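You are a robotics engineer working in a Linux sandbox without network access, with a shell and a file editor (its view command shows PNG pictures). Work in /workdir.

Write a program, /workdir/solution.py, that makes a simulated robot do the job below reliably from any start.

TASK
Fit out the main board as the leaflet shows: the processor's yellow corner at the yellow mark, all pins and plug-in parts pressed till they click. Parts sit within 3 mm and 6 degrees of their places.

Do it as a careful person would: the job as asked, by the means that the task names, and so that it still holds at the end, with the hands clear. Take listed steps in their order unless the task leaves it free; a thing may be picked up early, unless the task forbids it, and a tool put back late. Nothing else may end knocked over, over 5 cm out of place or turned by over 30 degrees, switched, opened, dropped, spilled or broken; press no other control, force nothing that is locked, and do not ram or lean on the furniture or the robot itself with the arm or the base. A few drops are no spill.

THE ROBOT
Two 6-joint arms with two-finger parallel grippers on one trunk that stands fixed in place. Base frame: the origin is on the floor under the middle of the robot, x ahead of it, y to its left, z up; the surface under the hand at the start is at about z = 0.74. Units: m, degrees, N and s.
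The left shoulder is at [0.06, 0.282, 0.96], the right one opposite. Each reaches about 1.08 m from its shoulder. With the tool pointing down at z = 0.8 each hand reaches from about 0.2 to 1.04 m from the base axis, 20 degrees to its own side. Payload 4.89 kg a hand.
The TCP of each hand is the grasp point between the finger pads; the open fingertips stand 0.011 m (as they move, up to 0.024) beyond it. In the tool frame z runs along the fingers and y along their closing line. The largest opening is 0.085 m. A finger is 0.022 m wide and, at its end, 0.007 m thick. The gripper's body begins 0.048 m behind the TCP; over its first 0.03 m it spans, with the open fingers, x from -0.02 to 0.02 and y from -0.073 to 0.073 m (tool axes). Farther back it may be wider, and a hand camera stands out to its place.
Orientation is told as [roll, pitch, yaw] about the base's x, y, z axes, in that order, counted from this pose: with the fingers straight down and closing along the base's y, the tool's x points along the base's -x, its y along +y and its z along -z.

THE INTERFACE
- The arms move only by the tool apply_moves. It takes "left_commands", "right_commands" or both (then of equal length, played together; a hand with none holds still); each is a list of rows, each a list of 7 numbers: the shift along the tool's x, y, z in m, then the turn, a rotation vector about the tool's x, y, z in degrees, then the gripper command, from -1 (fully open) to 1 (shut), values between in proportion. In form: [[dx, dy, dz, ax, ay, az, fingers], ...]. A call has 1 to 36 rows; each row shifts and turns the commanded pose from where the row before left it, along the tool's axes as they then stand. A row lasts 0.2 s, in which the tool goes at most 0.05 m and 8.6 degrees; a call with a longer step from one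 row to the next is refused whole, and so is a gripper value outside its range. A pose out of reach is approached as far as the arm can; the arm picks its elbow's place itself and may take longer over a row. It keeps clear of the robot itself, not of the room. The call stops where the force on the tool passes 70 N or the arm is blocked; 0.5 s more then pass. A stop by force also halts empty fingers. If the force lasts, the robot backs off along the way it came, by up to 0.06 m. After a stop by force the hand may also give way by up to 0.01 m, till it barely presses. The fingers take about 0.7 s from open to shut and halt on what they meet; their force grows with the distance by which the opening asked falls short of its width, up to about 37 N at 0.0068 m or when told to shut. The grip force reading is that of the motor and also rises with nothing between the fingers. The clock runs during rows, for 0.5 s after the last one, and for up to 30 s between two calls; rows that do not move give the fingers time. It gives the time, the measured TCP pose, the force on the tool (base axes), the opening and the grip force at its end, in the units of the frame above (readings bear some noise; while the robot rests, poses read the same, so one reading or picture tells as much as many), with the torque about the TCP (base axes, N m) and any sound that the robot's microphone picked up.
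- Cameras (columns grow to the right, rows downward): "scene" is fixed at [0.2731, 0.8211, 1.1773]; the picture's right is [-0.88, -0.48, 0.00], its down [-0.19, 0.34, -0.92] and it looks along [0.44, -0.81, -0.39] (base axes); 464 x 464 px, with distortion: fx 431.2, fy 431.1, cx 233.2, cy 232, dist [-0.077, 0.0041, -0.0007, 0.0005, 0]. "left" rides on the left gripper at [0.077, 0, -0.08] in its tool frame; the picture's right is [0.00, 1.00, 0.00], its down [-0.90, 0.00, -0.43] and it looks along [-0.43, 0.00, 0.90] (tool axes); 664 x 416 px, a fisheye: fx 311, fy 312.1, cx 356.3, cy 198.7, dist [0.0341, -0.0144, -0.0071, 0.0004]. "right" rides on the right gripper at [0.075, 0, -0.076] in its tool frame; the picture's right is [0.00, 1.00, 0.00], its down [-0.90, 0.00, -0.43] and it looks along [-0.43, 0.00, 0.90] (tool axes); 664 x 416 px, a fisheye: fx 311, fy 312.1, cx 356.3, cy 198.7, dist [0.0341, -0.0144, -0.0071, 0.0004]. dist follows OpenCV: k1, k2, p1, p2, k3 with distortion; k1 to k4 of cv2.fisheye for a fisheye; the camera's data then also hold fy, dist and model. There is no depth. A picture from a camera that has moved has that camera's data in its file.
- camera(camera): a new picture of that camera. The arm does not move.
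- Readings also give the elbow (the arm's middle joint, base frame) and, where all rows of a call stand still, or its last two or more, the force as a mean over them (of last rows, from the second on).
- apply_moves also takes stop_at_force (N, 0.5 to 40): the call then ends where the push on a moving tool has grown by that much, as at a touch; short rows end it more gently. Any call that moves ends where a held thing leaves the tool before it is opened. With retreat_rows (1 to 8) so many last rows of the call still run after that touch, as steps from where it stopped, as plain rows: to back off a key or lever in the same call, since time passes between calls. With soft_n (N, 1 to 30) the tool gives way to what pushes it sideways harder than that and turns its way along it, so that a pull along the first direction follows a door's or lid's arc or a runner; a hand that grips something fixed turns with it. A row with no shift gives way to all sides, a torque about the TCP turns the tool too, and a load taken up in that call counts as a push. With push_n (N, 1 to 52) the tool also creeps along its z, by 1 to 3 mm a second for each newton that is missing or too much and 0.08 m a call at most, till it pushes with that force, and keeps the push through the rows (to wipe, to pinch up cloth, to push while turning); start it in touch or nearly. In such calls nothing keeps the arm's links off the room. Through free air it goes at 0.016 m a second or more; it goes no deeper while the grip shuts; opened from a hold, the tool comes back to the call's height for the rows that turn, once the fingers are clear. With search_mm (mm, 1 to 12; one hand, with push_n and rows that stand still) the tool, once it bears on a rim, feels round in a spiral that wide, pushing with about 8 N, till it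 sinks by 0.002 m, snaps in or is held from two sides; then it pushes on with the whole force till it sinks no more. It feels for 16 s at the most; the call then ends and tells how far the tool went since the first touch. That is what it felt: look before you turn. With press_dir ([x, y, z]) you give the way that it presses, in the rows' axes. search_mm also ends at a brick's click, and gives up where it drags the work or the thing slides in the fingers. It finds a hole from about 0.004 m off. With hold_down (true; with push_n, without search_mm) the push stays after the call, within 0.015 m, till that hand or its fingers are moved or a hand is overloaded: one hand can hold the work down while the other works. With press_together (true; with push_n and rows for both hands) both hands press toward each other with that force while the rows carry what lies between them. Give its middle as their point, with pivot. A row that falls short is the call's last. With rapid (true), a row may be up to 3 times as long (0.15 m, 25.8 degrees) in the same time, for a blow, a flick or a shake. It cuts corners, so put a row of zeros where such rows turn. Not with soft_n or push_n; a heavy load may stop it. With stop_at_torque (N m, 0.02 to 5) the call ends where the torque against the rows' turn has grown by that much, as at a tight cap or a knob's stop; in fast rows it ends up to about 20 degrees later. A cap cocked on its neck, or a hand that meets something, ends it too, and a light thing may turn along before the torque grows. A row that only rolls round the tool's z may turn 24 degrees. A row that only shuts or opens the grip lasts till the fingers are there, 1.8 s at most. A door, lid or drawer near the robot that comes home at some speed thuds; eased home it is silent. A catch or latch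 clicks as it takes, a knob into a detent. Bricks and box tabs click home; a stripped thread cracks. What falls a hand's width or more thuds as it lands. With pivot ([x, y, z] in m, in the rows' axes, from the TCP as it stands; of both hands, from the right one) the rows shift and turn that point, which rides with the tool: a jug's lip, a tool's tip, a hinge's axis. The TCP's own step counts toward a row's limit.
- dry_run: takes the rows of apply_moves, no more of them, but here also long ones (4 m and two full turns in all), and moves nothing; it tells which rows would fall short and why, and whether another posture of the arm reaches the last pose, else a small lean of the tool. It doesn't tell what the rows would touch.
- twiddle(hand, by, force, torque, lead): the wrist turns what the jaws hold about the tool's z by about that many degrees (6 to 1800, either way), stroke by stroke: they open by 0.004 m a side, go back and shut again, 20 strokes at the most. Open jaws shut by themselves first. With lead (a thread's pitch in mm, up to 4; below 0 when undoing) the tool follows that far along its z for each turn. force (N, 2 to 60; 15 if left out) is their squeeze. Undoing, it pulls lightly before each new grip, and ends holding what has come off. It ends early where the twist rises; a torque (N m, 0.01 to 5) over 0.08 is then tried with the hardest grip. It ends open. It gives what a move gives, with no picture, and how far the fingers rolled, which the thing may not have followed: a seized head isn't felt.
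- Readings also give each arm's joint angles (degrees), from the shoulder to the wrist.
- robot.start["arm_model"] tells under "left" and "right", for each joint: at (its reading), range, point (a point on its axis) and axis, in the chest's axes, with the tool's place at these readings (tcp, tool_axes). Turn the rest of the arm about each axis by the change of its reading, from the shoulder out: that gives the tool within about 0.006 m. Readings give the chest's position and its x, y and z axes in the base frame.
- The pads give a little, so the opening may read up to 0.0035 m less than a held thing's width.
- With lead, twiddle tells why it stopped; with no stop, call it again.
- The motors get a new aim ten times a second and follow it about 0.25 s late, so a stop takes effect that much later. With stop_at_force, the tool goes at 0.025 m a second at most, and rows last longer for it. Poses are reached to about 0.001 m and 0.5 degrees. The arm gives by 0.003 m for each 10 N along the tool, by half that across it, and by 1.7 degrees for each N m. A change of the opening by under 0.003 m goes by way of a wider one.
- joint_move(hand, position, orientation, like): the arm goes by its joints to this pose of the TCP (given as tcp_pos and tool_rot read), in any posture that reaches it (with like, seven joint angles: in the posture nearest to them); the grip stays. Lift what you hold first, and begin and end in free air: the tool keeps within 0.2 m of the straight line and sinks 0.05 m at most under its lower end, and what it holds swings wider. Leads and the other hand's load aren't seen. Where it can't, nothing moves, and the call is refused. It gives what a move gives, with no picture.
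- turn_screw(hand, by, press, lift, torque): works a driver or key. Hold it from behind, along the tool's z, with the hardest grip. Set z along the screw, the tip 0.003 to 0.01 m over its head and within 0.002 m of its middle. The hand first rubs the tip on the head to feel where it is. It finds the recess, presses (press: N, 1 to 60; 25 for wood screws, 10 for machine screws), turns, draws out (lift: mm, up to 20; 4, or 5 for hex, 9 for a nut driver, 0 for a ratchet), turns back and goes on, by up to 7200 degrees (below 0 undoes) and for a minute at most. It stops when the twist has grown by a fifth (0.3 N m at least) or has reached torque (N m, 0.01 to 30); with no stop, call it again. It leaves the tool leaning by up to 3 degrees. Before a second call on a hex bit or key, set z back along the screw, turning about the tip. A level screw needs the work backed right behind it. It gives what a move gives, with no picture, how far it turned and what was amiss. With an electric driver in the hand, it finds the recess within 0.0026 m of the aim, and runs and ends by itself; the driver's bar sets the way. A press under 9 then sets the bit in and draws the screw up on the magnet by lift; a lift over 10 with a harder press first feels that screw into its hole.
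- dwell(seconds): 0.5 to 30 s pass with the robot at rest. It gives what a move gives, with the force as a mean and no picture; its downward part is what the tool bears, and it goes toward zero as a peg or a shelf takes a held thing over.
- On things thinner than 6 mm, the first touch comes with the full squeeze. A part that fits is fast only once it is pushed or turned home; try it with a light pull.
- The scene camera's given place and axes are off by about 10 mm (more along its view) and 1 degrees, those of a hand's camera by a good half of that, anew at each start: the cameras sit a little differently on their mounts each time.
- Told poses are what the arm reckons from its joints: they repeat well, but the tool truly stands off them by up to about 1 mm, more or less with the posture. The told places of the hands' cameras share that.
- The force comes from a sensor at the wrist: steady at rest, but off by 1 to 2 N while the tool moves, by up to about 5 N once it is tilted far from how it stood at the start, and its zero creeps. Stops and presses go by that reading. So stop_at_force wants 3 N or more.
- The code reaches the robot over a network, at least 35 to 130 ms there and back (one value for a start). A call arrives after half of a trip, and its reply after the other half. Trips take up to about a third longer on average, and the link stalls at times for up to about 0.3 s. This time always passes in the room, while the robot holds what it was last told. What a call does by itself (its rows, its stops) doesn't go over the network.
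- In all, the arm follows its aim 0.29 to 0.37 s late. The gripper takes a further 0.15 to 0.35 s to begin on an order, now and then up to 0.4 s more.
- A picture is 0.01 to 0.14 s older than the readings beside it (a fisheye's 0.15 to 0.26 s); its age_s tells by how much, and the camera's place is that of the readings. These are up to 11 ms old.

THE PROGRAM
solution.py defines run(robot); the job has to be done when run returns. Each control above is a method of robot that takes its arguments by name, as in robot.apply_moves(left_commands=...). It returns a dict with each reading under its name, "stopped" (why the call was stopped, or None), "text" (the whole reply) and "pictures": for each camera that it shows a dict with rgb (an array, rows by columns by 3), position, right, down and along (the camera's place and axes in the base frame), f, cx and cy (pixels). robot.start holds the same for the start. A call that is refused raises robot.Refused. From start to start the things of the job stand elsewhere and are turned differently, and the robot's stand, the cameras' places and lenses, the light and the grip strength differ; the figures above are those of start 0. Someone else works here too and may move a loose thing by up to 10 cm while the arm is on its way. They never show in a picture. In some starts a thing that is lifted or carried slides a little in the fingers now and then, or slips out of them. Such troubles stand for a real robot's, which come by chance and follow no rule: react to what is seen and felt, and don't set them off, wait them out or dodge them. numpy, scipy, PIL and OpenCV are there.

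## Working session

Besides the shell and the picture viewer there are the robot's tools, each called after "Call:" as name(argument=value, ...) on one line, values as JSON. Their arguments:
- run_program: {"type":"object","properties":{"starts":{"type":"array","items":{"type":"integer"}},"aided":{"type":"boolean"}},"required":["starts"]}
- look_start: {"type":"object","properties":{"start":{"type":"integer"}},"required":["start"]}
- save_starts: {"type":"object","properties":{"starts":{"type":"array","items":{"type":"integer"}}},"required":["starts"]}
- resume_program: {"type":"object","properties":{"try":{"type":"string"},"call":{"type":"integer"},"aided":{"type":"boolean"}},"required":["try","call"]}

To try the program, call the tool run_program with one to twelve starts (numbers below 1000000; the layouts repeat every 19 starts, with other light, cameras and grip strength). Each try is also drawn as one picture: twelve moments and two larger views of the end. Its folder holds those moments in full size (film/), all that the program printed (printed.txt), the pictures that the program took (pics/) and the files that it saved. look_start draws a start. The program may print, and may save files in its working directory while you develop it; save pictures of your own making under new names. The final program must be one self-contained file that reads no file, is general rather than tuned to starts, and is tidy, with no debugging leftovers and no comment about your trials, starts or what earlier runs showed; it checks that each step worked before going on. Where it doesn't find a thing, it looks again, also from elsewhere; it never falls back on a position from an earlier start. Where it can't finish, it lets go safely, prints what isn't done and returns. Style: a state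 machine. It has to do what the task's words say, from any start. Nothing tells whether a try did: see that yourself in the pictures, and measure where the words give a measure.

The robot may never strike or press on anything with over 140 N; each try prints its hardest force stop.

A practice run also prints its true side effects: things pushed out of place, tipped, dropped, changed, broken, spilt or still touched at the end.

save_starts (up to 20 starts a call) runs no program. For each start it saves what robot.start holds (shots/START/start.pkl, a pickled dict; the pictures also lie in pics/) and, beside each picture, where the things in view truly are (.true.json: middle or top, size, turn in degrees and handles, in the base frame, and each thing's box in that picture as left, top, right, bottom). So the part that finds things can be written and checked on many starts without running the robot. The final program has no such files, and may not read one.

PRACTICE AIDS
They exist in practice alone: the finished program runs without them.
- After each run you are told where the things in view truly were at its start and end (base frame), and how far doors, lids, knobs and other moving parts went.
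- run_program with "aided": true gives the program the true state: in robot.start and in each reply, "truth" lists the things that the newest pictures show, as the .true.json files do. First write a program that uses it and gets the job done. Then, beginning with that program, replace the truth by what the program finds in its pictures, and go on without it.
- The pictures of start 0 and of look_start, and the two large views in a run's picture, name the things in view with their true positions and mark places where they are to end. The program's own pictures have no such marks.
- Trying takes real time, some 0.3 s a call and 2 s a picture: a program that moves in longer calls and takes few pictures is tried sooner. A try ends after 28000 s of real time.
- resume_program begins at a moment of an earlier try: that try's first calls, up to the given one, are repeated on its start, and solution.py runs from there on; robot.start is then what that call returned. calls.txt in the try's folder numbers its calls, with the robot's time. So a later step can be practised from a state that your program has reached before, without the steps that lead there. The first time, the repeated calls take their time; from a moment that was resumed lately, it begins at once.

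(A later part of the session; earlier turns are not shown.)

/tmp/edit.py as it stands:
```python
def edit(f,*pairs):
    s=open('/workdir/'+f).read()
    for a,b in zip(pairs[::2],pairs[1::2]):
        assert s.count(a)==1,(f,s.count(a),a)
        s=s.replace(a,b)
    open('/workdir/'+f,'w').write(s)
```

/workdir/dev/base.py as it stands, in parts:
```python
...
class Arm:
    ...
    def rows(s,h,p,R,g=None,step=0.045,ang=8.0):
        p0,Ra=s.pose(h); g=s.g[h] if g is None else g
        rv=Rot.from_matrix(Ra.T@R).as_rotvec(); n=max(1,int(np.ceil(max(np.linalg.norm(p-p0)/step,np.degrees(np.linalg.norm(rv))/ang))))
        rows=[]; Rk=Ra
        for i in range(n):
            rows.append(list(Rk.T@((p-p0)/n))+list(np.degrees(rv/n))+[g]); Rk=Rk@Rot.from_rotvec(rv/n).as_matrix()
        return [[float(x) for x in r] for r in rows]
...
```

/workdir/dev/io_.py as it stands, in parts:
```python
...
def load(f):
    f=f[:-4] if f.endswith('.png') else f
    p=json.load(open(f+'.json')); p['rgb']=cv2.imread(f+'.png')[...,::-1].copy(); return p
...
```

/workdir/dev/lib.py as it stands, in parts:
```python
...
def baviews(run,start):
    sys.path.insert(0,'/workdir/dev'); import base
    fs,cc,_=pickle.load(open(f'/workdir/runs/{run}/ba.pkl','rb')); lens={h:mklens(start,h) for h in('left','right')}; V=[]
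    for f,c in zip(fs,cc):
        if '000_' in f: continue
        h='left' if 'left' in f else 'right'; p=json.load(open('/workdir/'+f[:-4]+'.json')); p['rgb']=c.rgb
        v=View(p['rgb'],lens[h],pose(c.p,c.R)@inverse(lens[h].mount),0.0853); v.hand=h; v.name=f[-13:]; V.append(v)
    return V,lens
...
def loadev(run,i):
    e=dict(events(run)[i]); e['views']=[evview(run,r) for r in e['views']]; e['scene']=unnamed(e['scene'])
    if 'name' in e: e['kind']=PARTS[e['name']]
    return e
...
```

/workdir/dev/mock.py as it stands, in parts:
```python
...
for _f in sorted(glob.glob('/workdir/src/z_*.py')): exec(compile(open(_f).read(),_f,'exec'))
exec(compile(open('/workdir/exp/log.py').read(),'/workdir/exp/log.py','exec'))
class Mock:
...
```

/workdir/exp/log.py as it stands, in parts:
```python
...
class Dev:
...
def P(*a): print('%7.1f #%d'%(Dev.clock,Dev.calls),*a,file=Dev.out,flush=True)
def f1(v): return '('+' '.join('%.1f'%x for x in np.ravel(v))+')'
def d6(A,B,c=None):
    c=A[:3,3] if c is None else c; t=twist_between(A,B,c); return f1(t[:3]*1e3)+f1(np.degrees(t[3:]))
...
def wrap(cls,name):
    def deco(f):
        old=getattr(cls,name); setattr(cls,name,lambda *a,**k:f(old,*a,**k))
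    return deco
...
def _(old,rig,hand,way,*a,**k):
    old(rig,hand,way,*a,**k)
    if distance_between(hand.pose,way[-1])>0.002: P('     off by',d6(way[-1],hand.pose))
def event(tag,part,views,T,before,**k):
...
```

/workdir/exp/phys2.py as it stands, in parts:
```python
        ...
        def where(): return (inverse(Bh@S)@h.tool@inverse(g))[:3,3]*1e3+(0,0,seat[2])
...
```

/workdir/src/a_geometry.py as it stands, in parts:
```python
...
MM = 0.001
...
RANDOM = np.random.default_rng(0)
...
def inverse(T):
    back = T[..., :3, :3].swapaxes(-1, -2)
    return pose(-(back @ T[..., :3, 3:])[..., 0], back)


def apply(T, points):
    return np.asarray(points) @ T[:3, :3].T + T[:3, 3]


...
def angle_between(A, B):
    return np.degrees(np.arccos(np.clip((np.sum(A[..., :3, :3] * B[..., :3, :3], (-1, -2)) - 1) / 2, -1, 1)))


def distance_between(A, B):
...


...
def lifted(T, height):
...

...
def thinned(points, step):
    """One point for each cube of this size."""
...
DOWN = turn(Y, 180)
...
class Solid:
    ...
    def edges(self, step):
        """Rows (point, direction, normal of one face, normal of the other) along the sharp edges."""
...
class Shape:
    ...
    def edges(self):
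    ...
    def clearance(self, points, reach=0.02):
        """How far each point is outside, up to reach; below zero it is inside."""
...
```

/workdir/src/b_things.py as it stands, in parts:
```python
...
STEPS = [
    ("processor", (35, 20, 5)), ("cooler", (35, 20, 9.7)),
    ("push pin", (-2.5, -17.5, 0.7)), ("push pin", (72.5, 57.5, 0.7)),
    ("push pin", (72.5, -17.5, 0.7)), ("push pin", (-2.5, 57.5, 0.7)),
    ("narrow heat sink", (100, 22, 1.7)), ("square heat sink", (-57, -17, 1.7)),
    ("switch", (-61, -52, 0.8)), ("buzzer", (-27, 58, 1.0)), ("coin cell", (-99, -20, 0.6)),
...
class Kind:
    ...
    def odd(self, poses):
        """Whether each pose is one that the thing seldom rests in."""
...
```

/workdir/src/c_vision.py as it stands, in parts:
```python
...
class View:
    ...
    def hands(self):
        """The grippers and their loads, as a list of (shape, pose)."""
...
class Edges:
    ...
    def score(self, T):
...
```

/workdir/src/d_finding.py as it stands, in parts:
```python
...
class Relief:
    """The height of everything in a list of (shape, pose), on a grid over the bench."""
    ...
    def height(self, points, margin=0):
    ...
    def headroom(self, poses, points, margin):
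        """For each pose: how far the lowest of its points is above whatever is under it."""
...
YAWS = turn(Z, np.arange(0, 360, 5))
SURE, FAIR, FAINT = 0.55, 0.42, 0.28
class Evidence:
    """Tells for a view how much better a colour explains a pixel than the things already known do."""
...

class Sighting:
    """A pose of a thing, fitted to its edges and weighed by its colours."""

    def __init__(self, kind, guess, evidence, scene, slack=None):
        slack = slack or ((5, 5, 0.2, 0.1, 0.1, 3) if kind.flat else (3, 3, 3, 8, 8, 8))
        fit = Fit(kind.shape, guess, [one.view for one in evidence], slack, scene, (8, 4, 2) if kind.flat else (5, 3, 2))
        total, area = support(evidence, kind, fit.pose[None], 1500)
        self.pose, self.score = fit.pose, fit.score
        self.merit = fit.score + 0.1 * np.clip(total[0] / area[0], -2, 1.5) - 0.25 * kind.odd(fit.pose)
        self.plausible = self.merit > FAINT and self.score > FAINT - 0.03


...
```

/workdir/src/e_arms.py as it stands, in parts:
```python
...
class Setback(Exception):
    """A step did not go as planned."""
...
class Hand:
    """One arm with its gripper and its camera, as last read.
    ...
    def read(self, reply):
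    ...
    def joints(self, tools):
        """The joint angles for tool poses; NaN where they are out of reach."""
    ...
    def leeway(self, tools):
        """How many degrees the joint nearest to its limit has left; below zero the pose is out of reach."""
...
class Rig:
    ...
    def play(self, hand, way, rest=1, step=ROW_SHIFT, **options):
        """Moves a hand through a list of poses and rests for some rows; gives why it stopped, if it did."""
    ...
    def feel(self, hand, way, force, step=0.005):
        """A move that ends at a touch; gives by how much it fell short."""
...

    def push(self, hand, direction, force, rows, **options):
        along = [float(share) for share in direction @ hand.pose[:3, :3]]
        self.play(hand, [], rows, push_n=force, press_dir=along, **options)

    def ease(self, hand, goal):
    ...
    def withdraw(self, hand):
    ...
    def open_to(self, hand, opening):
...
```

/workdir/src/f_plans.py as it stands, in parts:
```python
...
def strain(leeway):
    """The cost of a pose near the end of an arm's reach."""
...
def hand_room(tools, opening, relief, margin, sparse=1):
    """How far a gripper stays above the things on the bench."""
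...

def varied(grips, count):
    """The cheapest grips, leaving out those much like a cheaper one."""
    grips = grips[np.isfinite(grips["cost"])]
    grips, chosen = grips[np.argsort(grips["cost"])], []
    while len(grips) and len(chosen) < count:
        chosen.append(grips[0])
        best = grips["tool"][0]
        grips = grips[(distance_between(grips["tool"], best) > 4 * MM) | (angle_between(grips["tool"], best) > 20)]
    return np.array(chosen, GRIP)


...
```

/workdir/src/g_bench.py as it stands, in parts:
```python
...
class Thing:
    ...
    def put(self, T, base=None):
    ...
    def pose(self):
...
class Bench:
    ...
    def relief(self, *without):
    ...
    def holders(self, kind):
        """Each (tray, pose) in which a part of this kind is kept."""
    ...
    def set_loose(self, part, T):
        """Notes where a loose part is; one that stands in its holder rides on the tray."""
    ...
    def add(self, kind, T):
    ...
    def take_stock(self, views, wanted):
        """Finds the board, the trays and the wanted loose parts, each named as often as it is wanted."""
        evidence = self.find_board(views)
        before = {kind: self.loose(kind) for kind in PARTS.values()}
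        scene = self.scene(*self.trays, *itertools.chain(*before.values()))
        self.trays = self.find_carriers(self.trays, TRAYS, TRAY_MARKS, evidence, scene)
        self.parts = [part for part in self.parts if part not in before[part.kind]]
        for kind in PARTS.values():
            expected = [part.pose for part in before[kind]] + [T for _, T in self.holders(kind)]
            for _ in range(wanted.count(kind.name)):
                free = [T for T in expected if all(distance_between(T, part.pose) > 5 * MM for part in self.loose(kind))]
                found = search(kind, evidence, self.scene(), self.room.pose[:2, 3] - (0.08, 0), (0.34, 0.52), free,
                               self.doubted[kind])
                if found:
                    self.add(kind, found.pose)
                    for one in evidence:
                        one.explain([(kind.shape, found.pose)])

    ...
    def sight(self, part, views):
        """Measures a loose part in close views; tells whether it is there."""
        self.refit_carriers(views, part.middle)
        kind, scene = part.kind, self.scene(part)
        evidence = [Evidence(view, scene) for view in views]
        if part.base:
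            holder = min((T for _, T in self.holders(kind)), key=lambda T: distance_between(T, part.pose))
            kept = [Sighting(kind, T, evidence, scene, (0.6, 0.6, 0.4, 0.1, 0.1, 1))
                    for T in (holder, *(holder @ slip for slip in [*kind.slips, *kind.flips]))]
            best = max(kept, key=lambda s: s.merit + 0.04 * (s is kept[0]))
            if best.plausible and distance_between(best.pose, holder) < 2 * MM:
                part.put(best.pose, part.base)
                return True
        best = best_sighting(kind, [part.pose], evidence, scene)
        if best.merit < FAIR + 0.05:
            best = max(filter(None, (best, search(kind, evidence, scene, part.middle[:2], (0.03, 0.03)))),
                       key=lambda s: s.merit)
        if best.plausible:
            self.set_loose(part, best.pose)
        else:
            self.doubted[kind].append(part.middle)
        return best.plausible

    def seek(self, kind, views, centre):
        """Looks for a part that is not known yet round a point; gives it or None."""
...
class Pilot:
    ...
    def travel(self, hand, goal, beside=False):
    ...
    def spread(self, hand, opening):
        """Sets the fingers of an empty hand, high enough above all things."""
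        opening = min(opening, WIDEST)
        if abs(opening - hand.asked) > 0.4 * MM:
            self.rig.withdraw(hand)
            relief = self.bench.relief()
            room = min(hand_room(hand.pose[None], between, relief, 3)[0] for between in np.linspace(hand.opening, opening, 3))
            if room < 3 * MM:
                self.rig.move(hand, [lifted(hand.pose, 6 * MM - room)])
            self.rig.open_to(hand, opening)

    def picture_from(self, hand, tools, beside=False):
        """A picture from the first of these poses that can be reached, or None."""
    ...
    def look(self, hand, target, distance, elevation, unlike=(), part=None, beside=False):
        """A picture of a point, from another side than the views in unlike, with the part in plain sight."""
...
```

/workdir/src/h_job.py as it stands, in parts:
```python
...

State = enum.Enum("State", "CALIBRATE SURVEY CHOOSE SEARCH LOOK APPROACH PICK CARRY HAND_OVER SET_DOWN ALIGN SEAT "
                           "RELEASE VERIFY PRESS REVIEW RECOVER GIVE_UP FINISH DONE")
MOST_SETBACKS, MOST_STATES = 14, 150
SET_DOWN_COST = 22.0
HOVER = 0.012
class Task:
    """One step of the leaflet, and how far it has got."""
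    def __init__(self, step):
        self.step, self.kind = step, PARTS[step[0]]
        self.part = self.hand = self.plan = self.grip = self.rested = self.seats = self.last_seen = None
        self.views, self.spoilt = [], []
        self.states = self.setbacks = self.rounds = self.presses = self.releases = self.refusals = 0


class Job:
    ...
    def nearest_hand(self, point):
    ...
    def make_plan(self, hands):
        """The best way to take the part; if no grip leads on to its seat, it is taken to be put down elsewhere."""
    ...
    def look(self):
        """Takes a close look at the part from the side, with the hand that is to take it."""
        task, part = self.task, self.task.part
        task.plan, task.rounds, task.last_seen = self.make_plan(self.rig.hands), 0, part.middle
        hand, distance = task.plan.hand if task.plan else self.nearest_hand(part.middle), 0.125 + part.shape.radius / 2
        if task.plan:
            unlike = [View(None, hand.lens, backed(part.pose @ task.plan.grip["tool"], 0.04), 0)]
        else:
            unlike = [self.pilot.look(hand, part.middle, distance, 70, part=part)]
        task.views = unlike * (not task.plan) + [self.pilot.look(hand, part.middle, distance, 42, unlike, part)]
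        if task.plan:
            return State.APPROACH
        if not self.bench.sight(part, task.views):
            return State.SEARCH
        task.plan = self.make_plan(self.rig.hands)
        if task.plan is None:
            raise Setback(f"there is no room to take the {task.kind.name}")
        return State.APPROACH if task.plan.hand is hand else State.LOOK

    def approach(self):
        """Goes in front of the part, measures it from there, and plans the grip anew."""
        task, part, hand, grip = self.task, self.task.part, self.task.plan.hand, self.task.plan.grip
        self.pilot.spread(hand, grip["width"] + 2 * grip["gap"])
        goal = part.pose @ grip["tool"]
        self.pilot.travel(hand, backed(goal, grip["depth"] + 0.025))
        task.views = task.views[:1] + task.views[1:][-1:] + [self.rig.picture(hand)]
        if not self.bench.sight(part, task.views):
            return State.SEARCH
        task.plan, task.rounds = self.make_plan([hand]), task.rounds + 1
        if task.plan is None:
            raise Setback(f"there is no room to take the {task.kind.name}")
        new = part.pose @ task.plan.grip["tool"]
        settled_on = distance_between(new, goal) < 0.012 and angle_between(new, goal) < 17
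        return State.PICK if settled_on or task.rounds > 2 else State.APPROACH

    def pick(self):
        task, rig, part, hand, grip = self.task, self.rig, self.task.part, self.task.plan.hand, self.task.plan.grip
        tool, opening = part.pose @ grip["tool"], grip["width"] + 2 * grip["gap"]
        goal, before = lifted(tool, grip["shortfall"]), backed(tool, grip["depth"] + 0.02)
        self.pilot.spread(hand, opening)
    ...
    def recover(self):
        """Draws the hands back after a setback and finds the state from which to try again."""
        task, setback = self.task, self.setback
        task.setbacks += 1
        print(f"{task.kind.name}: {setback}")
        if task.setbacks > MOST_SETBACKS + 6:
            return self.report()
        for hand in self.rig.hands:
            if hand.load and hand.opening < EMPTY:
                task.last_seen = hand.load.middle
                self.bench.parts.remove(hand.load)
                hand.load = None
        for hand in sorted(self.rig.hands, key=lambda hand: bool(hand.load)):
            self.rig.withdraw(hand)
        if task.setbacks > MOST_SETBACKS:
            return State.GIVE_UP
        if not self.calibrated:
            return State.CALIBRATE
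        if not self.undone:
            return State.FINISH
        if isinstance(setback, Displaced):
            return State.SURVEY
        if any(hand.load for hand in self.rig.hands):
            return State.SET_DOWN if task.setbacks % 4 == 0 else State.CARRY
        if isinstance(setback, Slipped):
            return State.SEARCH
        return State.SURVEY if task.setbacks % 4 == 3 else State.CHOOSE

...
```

View /workdir/v/ev.png

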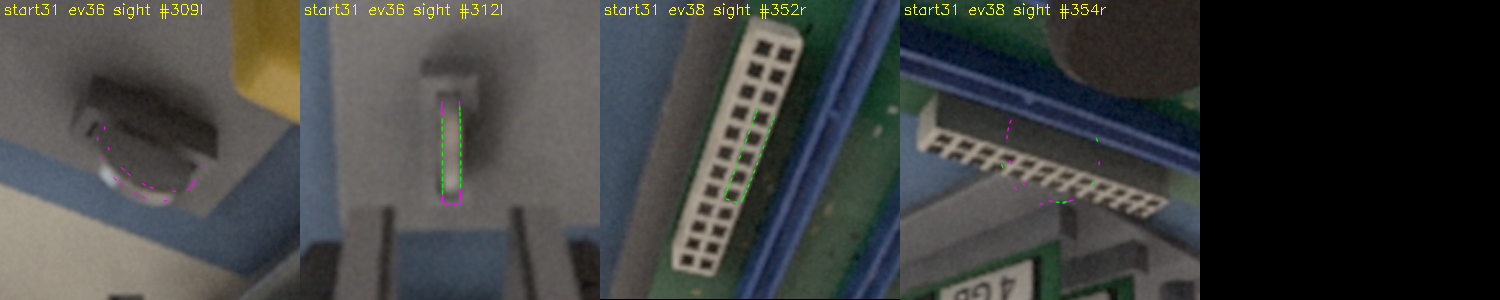

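```bash
cd /workdir; cat > /tmp/e1.py <<'EOF'
import sys; sys.path.insert(0,'/workdir/dev')
from edit import edit
edit('src/d_finding.py',
'''class Sighting:
    """A pose of a thing, fitted to its edges and weighed by its colours."""
''','''def unlikeliness(kind, T, scene):
    """What speaks against a part's resting at T: it seldom lies so, it is sunk into something, or it floats."""
    points = apply(T, kind.shape.cloud[::len(kind.shape.cloud) // 250 + 1])
    gaps = np.min([shape.clearance(apply(inverse(place), points), 0.008) for shape, place in scene], 0)
    return 0.25 * kind.odd(T) + 0.8 * max(np.mean(gaps < -MM) - 0.15, 0) + 0.15 * (gaps.min() > 5 * MM)


class Sighting:
    """A pose of a thing, fitted to its edges and weighed by its colours.

    lingers tells whether the last of the views, too, bears it out.
    """
''',
'''        self.merit = fit.score + 0.1 * np.clip(total[0] / area[0], -2, 1.5) - 0.25 * kind.odd(fit.pose)
''','''        self.merit = fit.score + 0.1 * np.clip(total[0] / area[0], -2, 1.5) \\
            - (0 if kind.flat else unlikeliness(kind, fit.pose, scene))
        matched, seen = fit.edges[-1].score(fit.pose)
        self.lingers = matched > 0.13 * seen - 2
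''')
edit('src/g_bench.py',
'''                if found:
                    self.add(kind, found.pose)
''','''                if kind.shiny and self.holders(kind) and not self.doubted[kind] and not (found and found.merit > SURE):
                    self.add(kind, self.holders(kind)[0][1])
                elif found:
                    self.add(kind, found.pose)
''',
'''            if best.plausible and distance_between(best.pose, holder) < 2 * MM:
                part.put(best.pose, part.base)
                return True
''','''            seen = best.plausible and best.lingers and distance_between(best.pose, holder) < 2 * MM
            if seen or kind.shiny and not self.doubted[kind]:
                part.put(best.pose if seen else holder, part.base)
                return True
''',
'''        if best.plausible:
            self.set_loose(part, best.pose)
        else:
            self.doubted[kind].append(part.middle)
        return best.plausible
''','''        if best.plausible and best.lingers:
            self.set_loose(part, best.pose)
            return True
        self.doubted[kind].append(part.middle)
        return False
''')
edit('src/f_plans.py',
'''def varied(grips, count):
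''','''def crowding(points, relief):
    """How much stands round some points, higher than they are."""
    return sum(np.clip(relief.height(points, margin) - points[..., 2], 0, 0.01).mean(-1) for margin in (3, 8, 16)) / MM


def nudging(hands, kind, T, relief):
    """How the closed fingertips can drag a part to where it is easier to take: (hand, tool, shift), or None."""
    cloud, own = apply(T, kind.shape.cloud), Relief([(kind.shape, T)])
    middle, points = apply(T, kind.shape.middle), thinned(cloud, 4 * MM)
    spots = np.vstack([middle, RANDOM.choice(points, 11) * 0.7 + middle * 0.3])
    tools = np.array([pose(spot) @ yaw @ DOWN for spot in spots for yaw in YAWS[::6]])
    tools = lifted(tools, -hand_room(tools, 0, own, 0))
    awkward = np.linalg.norm(tools[:, :2, 3] - middle[:2], axis=1) / 0.01
    strokes, sunk = [], min(relief.headroom(T[None], kind.shape.cloud, 0)[0], 0)
    for way in YAWS[RANDOM.integers(4)::4, :3, 0]:
        usable = np.ones(len(tools), bool)
        for length in np.arange(0, 0.04 + kind.shape.radius, 3 * MM):
            move = pose(way * length)
            usable &= hand_room(move @ tools, 0, relief, 1) > 0.5 * MM
            if not usable.any() or relief.headroom((move @ T)[None], kind.shape.cloud, 0)[0] < sunk - 2 * MM:
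                break
            if length > 5 * MM:
                strokes.append((crowding(apply(move, points), relief) + length / 0.03 + RANDOM.random(), move, usable.copy()))
    for _, move, usable in sorted(strokes, key=lambda stroke: stroke[0]):
        costs = np.array([strain(np.minimum(hand.leeway(lifted(tools, 0.04)), hand.leeway(move @ tools)))
                          + angle_between(tools, hand.pose) / 120 - 4 * hand.side * middle[1] for hand in hands])
        costs += np.where(usable, awkward, np.inf)
        if np.isfinite(costs.min()):
            which, index = np.unravel_index(costs.argmin(), costs.shape)
            return hands[which], tools[index], move[:3, 3]
    return None


def varied(grips, count):
''')
edit('src/h_job.py',
'SEARCH LOOK APPROACH PICK CARRY HAND_OVER SET_DOWN ALIGN SEAT "\n                           "RELEASE','SEARCH LOOK NUDGE APPROACH PICK CARRY HAND_OVER SET_DOWN ALIGN "\n                           "SEAT RELEASE',
'self.releases = self.refusals = 0','self.releases = self.refusals = self.nudges = 0',
'''        task.plan = self.make_plan(self.rig.hands)
        if task.plan is None:
            raise Setback(f"there is no room to take the {task.kind.name}")
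        return State.APPROACH if task.plan.hand is hand else State.LOOK
''','''        task.plan = self.make_plan(self.rig.hands)
        if task.plan is None:
            return State.NUDGE
        return State.APPROACH if task.plan.hand is hand else State.LOOK

    def nudge(self):
        """Drags a part that cannot be taken where it lies to a freer spot."""
        task, rig, part = self.task, self.rig, self.task.part
        stroke = None if part.base else nudging(rig.hands, task.kind, part.pose, self.bench.relief(part))
        task.nudges += 1
        task.spoilt.clear()
        if stroke is None or task.nudges % 4 == 0:
            raise Setback(f"there is no room to take the {task.kind.name}")
        hand, tool, way = stroke
        self.pilot.spread(hand, 0)
        self.pilot.travel(hand, lifted(tool, 0.012))
        hand.exit = hand.pose
        rig.feel(hand, [lifted(tool, -0.004)], 3, step=0.003)
        touch = hand.pose
        rig.push(hand, -Z, 4, 1, way=[pose(way) @ touch], soft_n=6)
        part.put(pose((hand.pose - touch)[:3, 3] * (1, 1, 0)) @ part.pose)
        hand.exit, task.last_seen = lifted(hand.pose, 0.02), part.middle
        rig.withdraw(hand)
        return State.LOOK
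''',
'''        if task.plan is None:
            raise Setback(f"there is no room to take the {task.kind.name}")
        new =''','''        if task.plan is None or task.plan.grip["cost"] > NUDGE_COST + 6 * task.nudges - 3 * len(task.spoilt) and not part.base:
            return State.NUDGE
        new =''',
'SET_DOWN_COST = 22.0','SET_DOWN_COST, NUDGE_COST = 22.0, 24.0',
'''            self.rig.open_to(hand, opening)
            raise Setback(f"the fingers did not close''','''            self.rig.open_to(hand, opening)
            self.bench.doubted[task.kind].append(task.part.middle)
            raise Setback(f"the fingers did not close''',
'''                task.last_seen = hand.load.middle
''','''                task.last_seen = hand.load.middle
                self.bench.doubted[task.kind] += [apply(T, task.kind.shape.middle) for _, T in self.bench.holders(task.kind)]
''')
edit('src/e_arms.py','''    def push(self, hand, direction, force, rows, **options):
        along = [float(share) for share in direction @ hand.pose[:3, :3]]
        self.play(hand, [], rows, push_n=force, press_dir=along, **options)
''','''    def push(self, hand, direction, force, rows, way=(), **options):
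        """Keeps up a push while the hand goes its way, if any, and then rests for some rows."""
        along = [float(share) for share in direction @ hand.pose[:3, :3]]
        self.play(hand, way, rows, 0.004, push_n=force, press_dir=along, **options)
''')
edit('exp/log.py','''    old(rig,hand,way,*a,**k)
    if distance_between(hand.pose,way[-1])>0.002:''','''    try: old(rig,hand,way,*a,**k)
    except Setback as e:
        if 'short' in str(e): P('     SHORT',d6(way[-1],hand.pose),'joints',f1(hand.joints(hand.pose)),'least leeway %.0f'%hand.leeway(np.array(way)).min(),Dev.last['text'][:200].replace('\\n',' '))
        raise
    if distance_between(hand.pose,way[-1])>0.004:''')
EOF
python3 /tmp/e1.py; cat > exp/nudgetest.py <<'EOF'
@wrap(Job,'choose')
def _(old,j):
    seen=set()
    for part in list(j.bench.parts):
        if part.base or part.kind.name=='cooler' or (part.kind.name in seen and part.kind.name!='push pin'): continue
        seen.add(part.kind.name); t=j.task=Task([s for s in STEPS if s[0]==part.kind.name][0]); t.part=part; h=j.nearest_hand(part.middle); out=[]
        try:
            for k in range(2):
                v=[j.pilot.look(h,part.middle,0.15,70,part=part)]; v.append(j.pilot.look(h,part.middle,0.15,42,v,part))
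                if not j.bench.sight(part,v):
                    c=part.middle; j.bench.parts.remove(part); part=j.bench.seek(t.kind,v,c)
                    if not part: break
                out.append(part.middle)
                if k==0: j.nudge(); want=part.middle
            P('NUDGED',t.kind.name,'wanted',f1((want-out[0])*1e3),'got',f1((out[-1]-out[0])*1e3) if len(out)>1 else 'LOST')
        except Setback as e: P('NUDGED',t.kind.name,e)
    pickle.dump(Dev.events,open('events.pkl','wb'))
    return State.FINISH
EOF
python3 dev/build.py exp/log.py exp/nudgetest.py; cat > /tmp/t.py <<'EOF'
exec(open('/workdir/dev/lib.py').read())
st=pickle.load(open('/workdir/shots/0/start.pkl','rb')); H=[Hand(n,st) for n in('left','right')]
for run,i in (('014_start24',68),('015_start47',18),('015_start47',26),('015_start35',26),('015_start31',38),('015_start31',36),('015_start35',17),('015_start35',16)):
    e=loadev(run,i); t0=time.time(); r=nudging(H,e['kind'],e['pose'],Relief(e['scene'])); t1=time.time()
    ev=[Evidence(v,e['scene']) for v in e['views']]; s=Sighting(e['kind'],e['pose'],ev,e['scene'])
    print(run,i,e['name'],r and (r[0].name,(r[1][:3,3]-apply(e['pose'],e['kind'].shape.middle))*1e3,r[2]*1e3),'%.1fs'%(t1-t0),'unl %.2f'%unlikeliness(e['kind'],e['pose'],e['scene']),s.plausible,s.lingers)
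EOF
python3 /tmp/t.py
```

```text
2730 lines
014_start24 68 sound card ('right', array([ 0. ,  0. , 37.9]), array([-5.8 , -1.55,  0.  ])) 0.2s unl 0.25 True True
015_start47 18 push pin ('right', array([ 0.  ,  0.  , 30.19]), array([-5.98, -0.52,  0.  ])) 0.1s unl 0.00 True True
015_start47 26 push pin ('right', array([ 0. ,  0. , 30.4]), array([-5.8 ,  1.55,  0.  ])) 0.1s unl 0.00 True True
015_start35 26 push pin ('right', array([ 0.  ,  0.  , 30.35]), array([38.41,  6.77,  0.  ])) 0.1s unl 0.00 True True
015_start31 38 coin cell ('right', array([ 0.  ,  0.  , 33.18]), array([-15.39, -42.29,   0.  ])) 0.1s unl 0.13 True True
015_start31 36 coin cell ('left', array([ 0.  ,  0.  , 34.02]), array([-32.5 ,   5.73,   0.  ])) 0.1s unl 0.22 False True
015_start35 17 push pin ('right', array([ 0.  ,  0.  , 30.27]), array([11.49,  9.64,  0.  ])) 0.1s unl 0.00 True False
015_start35 16 push pin ('right', array([ 0.  ,  0.  , 30.16]), array([10.61, 10.61,  0.  ])) 0.1s unl 0.00 True True
```

```bash
cd /workdir && ls && wc -l src/*.py exp/*.py dev/* 2>/dev/null | tail -50
```

```text
dev
exp
pics
runs
shots
solution.py
src
start0
v
   478 src/h_job.py
    95 exp/log.py
    21 exp/noise.py
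    18 exp/nudgetest.py
    74 exp/phys.py
    77 exp/phys2.py
    45 exp/show.py
     7 exp/subset.py
    26 exp/survey.py
    83 dev/ba.py
    55 dev/base.py
     7 dev/build.py
    30 dev/detect.py
     6 dev/edit.py
     8 dev/ev.py
    37 dev/fitparts.py
    11 dev/io_.py
     6 dev/layout0.pkl
    10 dev/layout1.pkl
     5 dev/layout10.pkl
     5 dev/layout11.pkl
     7 dev/layout12.pkl
     6 dev/layout13.pkl
     5 dev/layout14.pkl
     8 dev/layout15.pkl
    10 dev/layout16.pkl
    11 dev/layout17.pkl
     8 dev/layout18.pkl
    13 dev/layout2.pkl
     5 dev/layout3.pkl
    10 dev/layout4.pkl
    11 dev/layout5.pkl
    14 dev/layout6.pkl
     8 dev/layout7.pkl
     8 dev/layout8.pkl
     7 dev/layout9.pkl
     3 dev/lg.sh
   196 dev/lib.py
    57 dev/mock.py
    92 dev/mounts.pkl
   117 dev/old_arms.py
    23 dev/ortho.py
     2 dev/par.sh
    30 dev/plans.py
    13 dev/sb.py
     8 dev/scores.py
    16 dev/t_stock.py
    15 dev/t_tray.py
     7 dev/truth.py
  3953 total
```

```bash
cd /workdir && cat src/d_finding.py
```

```text
# ---------------------------------------------------------------- what stands where

class Relief:
    """The height of everything in a list of (shape, pose), on a grid over the bench."""

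    CELL, CORNER, SIZE = 1.5 * MM, np.array([0.15, -0.75]), np.array([800, 1100])

    def __init__(self, scene):
        self.maps = {0: np.full(self.SIZE, TABLE_Z, np.float32)}
        for shape, T in scene:
            for solid, planes in zip(shape.solids, shape.planes):
                corners = apply(T, solid.corners())
                if corners[:, 2].max() > TABLE_Z + MM:
                    normals = planes[:, :3] @ T[:3, :3].T
                    self.raise_to(corners, normals, planes[:, 3] + normals @ T[:3, 3])

    def raise_to(self, corners, normals, offsets):
        (i0, j0), (i1, j1) = self.cells(corners.min(0) - self.CELL), self.cells(corners.max(0) + self.CELL)
        x, y = self.CORNER[0] + np.arange(i0, i1 + 1) * self.CELL, self.CORNER[1] + np.arange(j0, j1 + 1) * self.CELL
        offsets = offsets + 0.4 * self.CELL * np.hypot(normals[:, 0], normals[:, 1])
        slack = offsets[:, None, None] - normals[:, 0, None, None] * x[:, None] - normals[:, 1, None, None] * y
        rising = normals[:, 2] > 1e-4
        top = np.minimum((slack[rising] / normals[rising, 2, None, None]).min(0), corners[:, 2].max())
        inside = np.all(slack[~rising] >= normals[~rising, 2, None, None] * top - 1e-6, 0)
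        patch = self.maps[0][i0:i1 + 1, j0:j1 + 1]
        patch[inside] = np.maximum(patch, top)[inside]

    def cells(self, points):
        index = np.clip(np.rint((points[..., :2] - self.CORNER) / self.CELL).astype(int), 0, self.SIZE - 1)
        return index[..., 0], index[..., 1]

    def widened(self, margin):
        """The highest thing within margin cells of each cell; with a margin below zero, the lowest."""
        if margin not in self.maps:
            kernel = cv2.getStructuringElement(cv2.MORPH_ELLIPSE if 0 < margin < 8 else cv2.MORPH_RECT,
                                               (2 * abs(margin) + 1,) * 2)
            self.maps[margin] = (cv2.dilate if margin > 0 else cv2.erode)(self.maps[0], kernel)
        return self.maps[margin]

    def height(self, points, margin=0):
        return self.widened(margin)[self.cells(points)]

    def headroom(self, poses, points, margin):
        """For each pose: how far the lowest of its points is above whatever is under it."""
        rows = poses[:, :3].astype(np.float32)
        rows[:, :2, 3] -= self.CORNER
        rows[:, :2] /= self.CELL
        columns = np.vstack([points.T, np.ones(len(points))]).astype(np.float32)
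        room, chunk = np.zeros(len(poses)), 30000 // len(points) + 1
        for first in range(0, len(poses), chunk):
            i, j, z = rows[first:first + chunk].transpose(1, 0, 2) @ columns
            under = cv2.remap(self.widened(margin), j, i, cv2.INTER_NEAREST, borderMode=cv2.BORDER_REPLICATE)
            room[first:first + chunk] = np.min(z - under, 1)
        return room


# ---------------------------------------------------------------- finding things by their colours

TONE_AXES = np.array([[1 / 3, 1 / 3, 1 / 3], [1, -1, 0], [0.5, 0.5, -1]], np.float32)
TONE_LOW, TONE_STEP, TONE_COUNT = np.array([2.3, -1.0, -0.9]), np.array([0.11, 0.04, 0.04]), np.array([30, 60, 64])


def tones(rgb):
    """Brightness and two measures of hue, on which a change of light acts as a shift."""
    return np.log(rgb + np.float32(10)) @ TONE_AXES.T


def likelihood_table():
    """The log likelihood of each tone, for each colour of the palette."""
    grid = TONE_LOW + np.indices(TONE_COUNT).reshape(3, -1).T * TONE_STEP
    rows = []
    for name, colour in zip(PALETTE, COLOURS):
        brighter, darker = SHADING.get(name, (0.25, 0.45))
        miss, hue = grid - tones(colour), tones(colour)[1:]
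        noise = 0.02 + 2.0 / np.exp(grid[:, 0])
        along, across = noise + 0.2 * np.linalg.norm(hue), noise + 0.05 * np.linalg.norm(hue)
        way = unit(hue + 1e-6)
        squares = (miss[:, 0] / np.where(miss[:, 0] > 0, brighter, darker)) ** 2 \
            + (miss[:, 1:] @ way / along) ** 2 + (miss[:, 1:] @ (way[::-1] * (1, -1)) / across) ** 2
        rows.append(np.log(np.exp(-squares / 2) * (name != "any") / ((brighter + darker) * along * across) + 1.0))
    return np.array(rows, np.float32)


LIKELIHOOD = likelihood_table()
YAWS = turn(Z, np.arange(0, 360, 5))
SURE, FAIR, FAINT = 0.55, 0.42, 0.28


class Evidence:
    """Tells for a view how much better a colour explains a pixel than the things already known do."""

    STRIDE = 3

    def __init__(self, view, scene):
        self.view, self.camera = view, inverse(view.place)
        width, height = view.lens.size // self.STRIDE * self.STRIDE
        grid = np.dstack(np.meshgrid(np.arange(1.0, width, self.STRIDE), np.arange(1.0, height, self.STRIDE)))
        self.depth = np.where(view.lens.shows(grid), np.inf, 0)
        self.colour = np.full(self.depth.shape, ANY, np.uint8)
        self.rays = view.rays(grid).reshape(-1, 3).astype(np.float32)
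        self.paint(view.hands)
        self.open = cv2.erode(np.isinf(self.depth).astype(np.uint8), np.ones((5, 5))) > 0
        self.paint(scene)
        rgb = cv2.GaussianBlur(view.rgb[:height, :width].astype(np.float32), (0, 0), 0.7)
        known = self.open & (self.colour != ANY)
        self.gain = self.balance(rgb[1::self.STRIDE, 1::self.STRIDE][known], COLOURS[self.colour[known]])
        level = np.clip(np.rint((tones(rgb / self.gain) - TONE_LOW) / TONE_STEP), 0, TONE_COUNT - 1).astype(np.int32)
        self.tone = np.ravel_multi_index(tuple(level.transpose(2, 0, 1)), TONE_COUNT).astype(np.int32)
        self.explain([])

    def balance(self, seen, expected):
        """The gain of each channel, from the pixels that have about the expected hue."""
        gain = self.view.lens.tint
        ratio = np.vstack([np.log((seen + 10) / (expected + 10)), gain])
        for width in (0.25, 0.12, 0.08):
            miss = np.linalg.norm((ratio - gain) @ TONE_AXES.T / (5, 1, 1), axis=1)
            gain = np.median(ratio[miss <= max(width, miss.min())], 0)
        return np.exp(gain).astype(np.float32)

    def paint(self, scene):
        for rays, depths, colours in zip(*[np.array_split(a, 6) for a in (self.rays, self.depth.ravel(), self.colour.ravel())]):
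            depth, _, colour, _ = trace(scene, self.view.eye, rays)
            nearer = depth < depths
            depths[nearer], colours[nearer] = depth[nearer], colour[nearer]

    def enlarged(self, image):
        return np.repeat(np.repeat(image, self.STRIDE, 0), self.STRIDE, 1)

    def explain(self, scene):
        """Counts these things among the known ones."""
        self.paint(scene)
        kernel = np.ones((3, 3))
        nearby = (self.colour, cv2.erode(self.colour, kernel), cv2.dilate(self.colour, kernel))
        self.known = np.max([LIKELIHOOD[self.enlarged(colour), self.tone] for colour in nearby], 0).clip(1.5).astype(np.float16)
        self.most = np.where(cv2.dilate((self.colour == ANY).astype(np.uint8), kernel), 0.3, 3.0).astype(np.float32)
        self.front = np.where(self.open, self.depth + 4 * MM, 0).astype(np.float32)

    def weigh(self, seen, colours):
        """For points in the camera's frame: the evidence for their colours, and whether they are in plain view."""
        pixel = np.clip(np.rint(self.view.lens.pixels(seen)).astype(np.int32), 0, self.view.lens.size - 4)
        fine = pixel[..., 1], pixel[..., 0]
        coarse = fine[0] // self.STRIDE, fine[1] // self.STRIDE
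        gain = np.clip(LIKELIHOOD[colours, self.tone[fine]] - self.known[fine], -2.5, self.most[coarse])
        return gain - 0.3, np.einsum("...k,...k", seen, seen) < self.front[coarse] ** 2

    def shows(self, point):
        return self.weigh(apply(self.camera, point + 10 * MM * Z), ANY)[1]


def support(evidence, kind, poses, count):
    """For each pose of a shape: the evidence summed over its surface in view, and the size of that surface."""
    points, normals, colours = [column[:count] for column in kind.skin]
    total, area = 0.0, 1e-9
    for one in evidence:
        local = (one.camera @ poses).astype(np.float32)
        eye = -np.einsum("nij,ni->nj", local[:, :3, :3], local[:, :3, 3]) - kind.shape.middle
        facing = np.maximum(unit(eye) @ normals.T, 0) * np.minimum(0.25 / np.linalg.norm(eye, axis=1), 1.5)[:, None]
        gain, visible = one.weigh(carried(local, points), colours)
        total = total + np.sum(facing * np.where(visible, gain, -0.1), 1)
        area = area + np.sum(facing * visible, 1)
    return total / len(points), area / len(points)


def likely_places(kind, evidence, relief, centre, reach, count):
    """The places near centre where the colours of a shape stand out most."""
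    shape = kind.shape
    step = max(3 * MM, shape.radius / 8)
    axes = [np.arange(middle - half, middle + half, step) for middle, half in zip(centre, reach)]
    grid = np.stack(np.meshgrid(*axes, [0.0], indexing="ij"), -1)[:, :, 0]
    grid[..., 2] = relief.height(grid, -6) + min(np.ptp(shape.corners, axis=0).min() * 0.7, 0.02)
    share = np.bincount(kind.skin[2], kind.skin[1][:, 2] ** 2 if kind.flat else None) / len(kind.skin[2])
    main = np.nonzero(share > 0.4 * share.max())[0]
    total, views = np.zeros(grid.shape[:2]), np.full(grid.shape[:2], 0.5)
    for one in evidence:
        gain, visible = one.weigh(apply(one.camera, grid).astype(np.float32), main[:, None, None])
        gain = np.maximum(gain, -0.6) * share[main, None, None]
        total, views = total + (gain.max(0) if shape.radius < 0.07 else np.maximum(gain, 0).sum(0)) * visible, views + visible
    shaded = relief.height(grid, 8) > relief.height(grid, -6) + 12 * MM
    total = cv2.GaussianBlur(np.maximum(total, 0) / views * (1 - 0.6 * shaded), (0, 0), 0.3 * shape.radius / step)
    width = int(shape.radius / step / 3) * 2 + 3
    peaks = (total == cv2.dilate(total, np.ones((width, width)))) & (total > 0.02)
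    return grid[peaks][np.argsort(-total[peaks])[:count]]


def settled(shape, poses, relief):
    """The poses, lifted where they would sink into what they lie on."""
    poses[:, 2, 3] -= np.minimum(relief.headroom(poses, shape.tips, -6) + MM, 0)
    return poses


def climb(kind, poses, evidence, relief):
    """Improves each pose by trying random steps from it."""
    shape, flat, count, tries = kind.shape, kind.flat, len(poses), 28
    scale = np.r_[np.array([1, 1, 0 if flat else 0.8]) * (0.002 + shape.radius / 10), np.radians([8 * (not flat)] * 2 + [9])]
    for size, detail in zip(np.geomspace(1, 0.15, 12), np.geomspace(120, 400, 12).astype(int)):
        steps = RANDOM.normal(size=(count, tries, 6)) * scale * size * (RANDOM.random((count, tries, 6)) < 0.6)
        steps[:, 0] = 0
        tried = np.tile(np.eye(4), (count, tries, 1, 1))
        tried[..., :3, :3] = Rotation.from_rotvec(steps[..., 3:].reshape(-1, 3)).as_matrix().reshape(count, tries, 3, 3) \
            @ poses[:, None, :3, :3]
        tried[..., :3, 3] = carried(poses, shape.middle[None]) + steps[..., :3] - tried[..., :3, :3] @ shape.middle
        tried = tried.reshape(-1, 4, 4) if flat else settled(shape, tried.reshape(-1, 4, 4), relief)
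        scores = support(evidence, kind, tried, detail)[0].reshape(count, tries)
        poses = tried.reshape(count, tries, 4, 4)[np.arange(count), scores.argmax(1)]
    return poses


def distinct(kind, poses, scores, degrees, count):
    """The best of some poses, leaving out those that are turned much like a better one."""
    chosen = []
    while len(chosen) < count and np.isfinite(scores).any():
        chosen.append(poses[scores.argmax()])
        scores = np.where(kind.turn_between(chosen[-1], poses) > degrees, scores, -np.inf)
    return np.array(chosen)


def best_placed(evidence, point, count=4):
    """The views that show a point from nearest by."""
    showing = [one for one in evidence if one.shows(point)]
    return sorted(showing, key=lambda one: np.linalg.norm(one.view.eye - point))[:count]


def unlikeliness(kind, T, scene):
    """What speaks against a part's resting at T: it seldom lies so, it is sunk into something, or it floats."""
    points = apply(T, kind.shape.cloud[::len(kind.shape.cloud) // 250 + 1])
    gaps = np.min([shape.clearance(apply(inverse(place), points), 0.008) for shape, place in scene], 0)
    return 0.25 * kind.odd(T) + 0.8 * max(np.mean(gaps < -MM) - 0.15, 0) + 0.15 * (gaps.min() > 5 * MM)


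class Sighting:
    """A pose of a thing, fitted to its edges and weighed by its colours.

    lingers tells whether the last of the views, too, bears it out.
    """

    def __init__(self, kind, guess, evidence, scene, slack=None):
        slack = slack or ((5, 5, 0.2, 0.1, 0.1, 3) if kind.flat else (3, 3, 3, 8, 8, 8))
        fit = Fit(kind.shape, guess, [one.view for one in evidence], slack, scene, (8, 4, 2) if kind.flat else (5, 3, 2))
        total, area = support(evidence, kind, fit.pose[None], 1500)
        self.pose, self.score = fit.pose, fit.score
        self.merit = fit.score + 0.1 * np.clip(total[0] / area[0], -2, 1.5) \
            - (0 if kind.flat else unlikeliness(kind, fit.pose, scene))
        matched, seen = fit.edges[-1].score(fit.pose)
        self.lingers = matched > 0.13 * seen - 2
        self.plausible = self.merit > FAINT and self.score > FAINT - 0.03


def best_sighting(kind, guesses, evidence, scene):
    """The best of the poses that some guesses lead to, or of those that look much like it."""
    views = [one.view for one in evidence]
    if not kind.flat:
        guesses = [Fit(kind.bulk, guess, views, (4, 4, 3, 6, 6, 10), scene, (9, 5)).pose for guess in guesses] \
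            + guesses[:1]
    best = max((Sighting(kind, guess, evidence, scene) for guess in guesses), key=lambda s: s.merit)
    for slip in [*kind.slips, *kind.flips] if best.score > 0.15 else []:
        while (moved := Sighting(kind, best.pose @ slip, evidence, scene)).merit > best.merit + 0.005:
            best = moved
    if kind.pivot is not None and 0.1 < best.score < SURE:
        pivot = pose(apply(best.pose, kind.pivot * MM))
        level = frame(pivot[:3, 3], X, Z) @ shift(*-kind.pivot)
        best = max([best] + [Sighting(kind, pivot @ yaw @ inverse(pivot) @ level, evidence, scene) for yaw in YAWS[::4]],
                   key=lambda s: s.merit)
    return best


def guesses_at(kind, rests, place, evidence, relief):
    """The distinct poses near a place that suit the colours best."""
    shape = kind.shape
    poses = np.repeat([yaw @ rest for rest in rests for yaw in YAWS], 24 if kind.flat else 12 // len(rests), 0)
    offsets = RANDOM.normal(size=(len(poses), 3)) * min(shape.radius * 0.22, 0.02) * (1, 1, 0)
    poses[:, :3, 3] = place + offsets - poses[:, :3, :3] @ shape.middle
    poses[:, 2, 3] -= relief.headroom(poses, shape.tips, -6)
    totals = support(evidence, kind, poses, 240 if kind.flat else 120)[0]
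    poses = climb(kind, distinct(kind, poses, totals, min(50, 100 / len(kind.twins) + 10), 7), evidence, relief)
    totals, areas = support(evidence, kind, poses, 1500)
    fair = (totals >= totals.max() - 0.4 * abs(totals.max())) & (totals > -0.35 * areas)
    return list(distinct(kind, poses, np.where(fair, totals, -np.inf), 12, 4))


def search(kind, evidence, scene, centre, reach, expected=(), doubted=()):
    """The best plausible sighting of a thing within reach of centre, or None.

    The expected poses are tried first. At the doubted places it has been looked for in vain.
    """
    def rank(sighting):
        middle = apply(sighting.pose, kind.shape.middle)
        return sighting.merit - 0.12 * sum(np.linalg.norm(middle - place) < 0.012 for place in doubted)

    relief = Relief([] if kind.flat else scene)
    sightings = []
    for guess in expected:
        near = best_placed(evidence, guess[:3, 3])
        if near:
            sightings.append(Sighting(kind, guess, near, scene))
            if sightings[-1].plausible and rank(sightings[-1]) > SURE - 0.2:
                return sightings[-1]
    places = likely_places(kind, evidence, relief, centre, reach, 10)
    trials = [(kind.rests[0], place) for place in [*places[:4], *places[:1], *places[4:]]] \
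        + [(rests, place) for rests in kind.rests[1:] for place in places[:2]]
    for count, (rests, place) in enumerate(trials):
        if any(rank(sighting) > max(SURE - 0.03 * count, FAIR) for sighting in sightings):
            break
        near = best_placed(evidence, place)
        guesses = guesses_at(kind, rests, place, near, relief) if near else []
        if guesses:
            sightings.append(best_sighting(kind, guesses, near, scene))
    return max((sighting for sighting in sightings if sighting.plausible), key=rank, default=None)


def find_mat(views):
    """Roughly where the blue mat is: in the rectangle that holds most blue and least bare bench."""
    step = 4
    grid = np.mgrid[300:1200:step, -600:700:step, 0:1][..., 0].transpose(1, 2, 0) * MM + TABLE_Z * Z
    votes = np.zeros(grid.shape[:2])
    for view in views:
        pixels = view.pixels(grid)
        shown = view.lens.shows(pixels)
        tone = tones(sample(cv2.blur(view.rgb, (3, 3)), pixels))
        tone -= np.median(tone[shown & (tone[..., 0] > np.percentile(tone[shown, 0], 80))], 0) - tones(COLOURS[TABLE])
        blue = np.linalg.norm((tone - tones(COLOURS[COLOUR_INDEX["blue mat"]]))[..., 1:], axis=2) < 0.17
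        votes += shown * (blue - 0.3 * (tone[..., 0] > tones(COLOURS[TABLE])[0] - 0.25))
    votes = cv2.blur(votes, (640 // step, 334 // step), borderType=cv2.BORDER_CONSTANT)
    return pose(grid.reshape(-1, 3)[votes.argmax()])


def find_leaflet(views, room):
    """The pose of the leaflet: the one at which its border stands out brightest from what is round it."""
    foot = [((-7, y, 0), (2, y, 4)) for y in range(-200, 201, 10)]
    sides = [((z * np.tan(np.radians(30)), side * 215, z), (z * np.tan(np.radians(30)), side * 206, z))
             for side in (-1, 1) for z in range(5, 120, 7)]
    poses = np.array([room @ shift(x, y) @ turn(Z, yaw) for x in range(100, 200, 4) for y in range(-100, 101, 5)
                      for yaw in np.arange(-9, 9.1, 1.5)])
    points, votes = np.array(foot + sides).reshape(-1, 3) * MM, np.zeros(len(poses))
    for view in views:
        light, paper = tones(cv2.blur(view.rgb, (3, 3)))[..., 0], np.log(np.percentile(view.rgb, 90)) - 0.25
        for some in np.array_split(np.arange(len(poses)), 25):
            pixels = view.pixels(carried(poses[some], points))
            outer, inner = sample(light, pixels).reshape(len(some), -1, 2).T
            votes[some] += np.sum(np.clip(inner - outer, -0.2, 0.25) * (inner > paper) * view.lens.shows(pixels[:, 1::2]).T, 0)
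    return poses[votes.argmax()]
```

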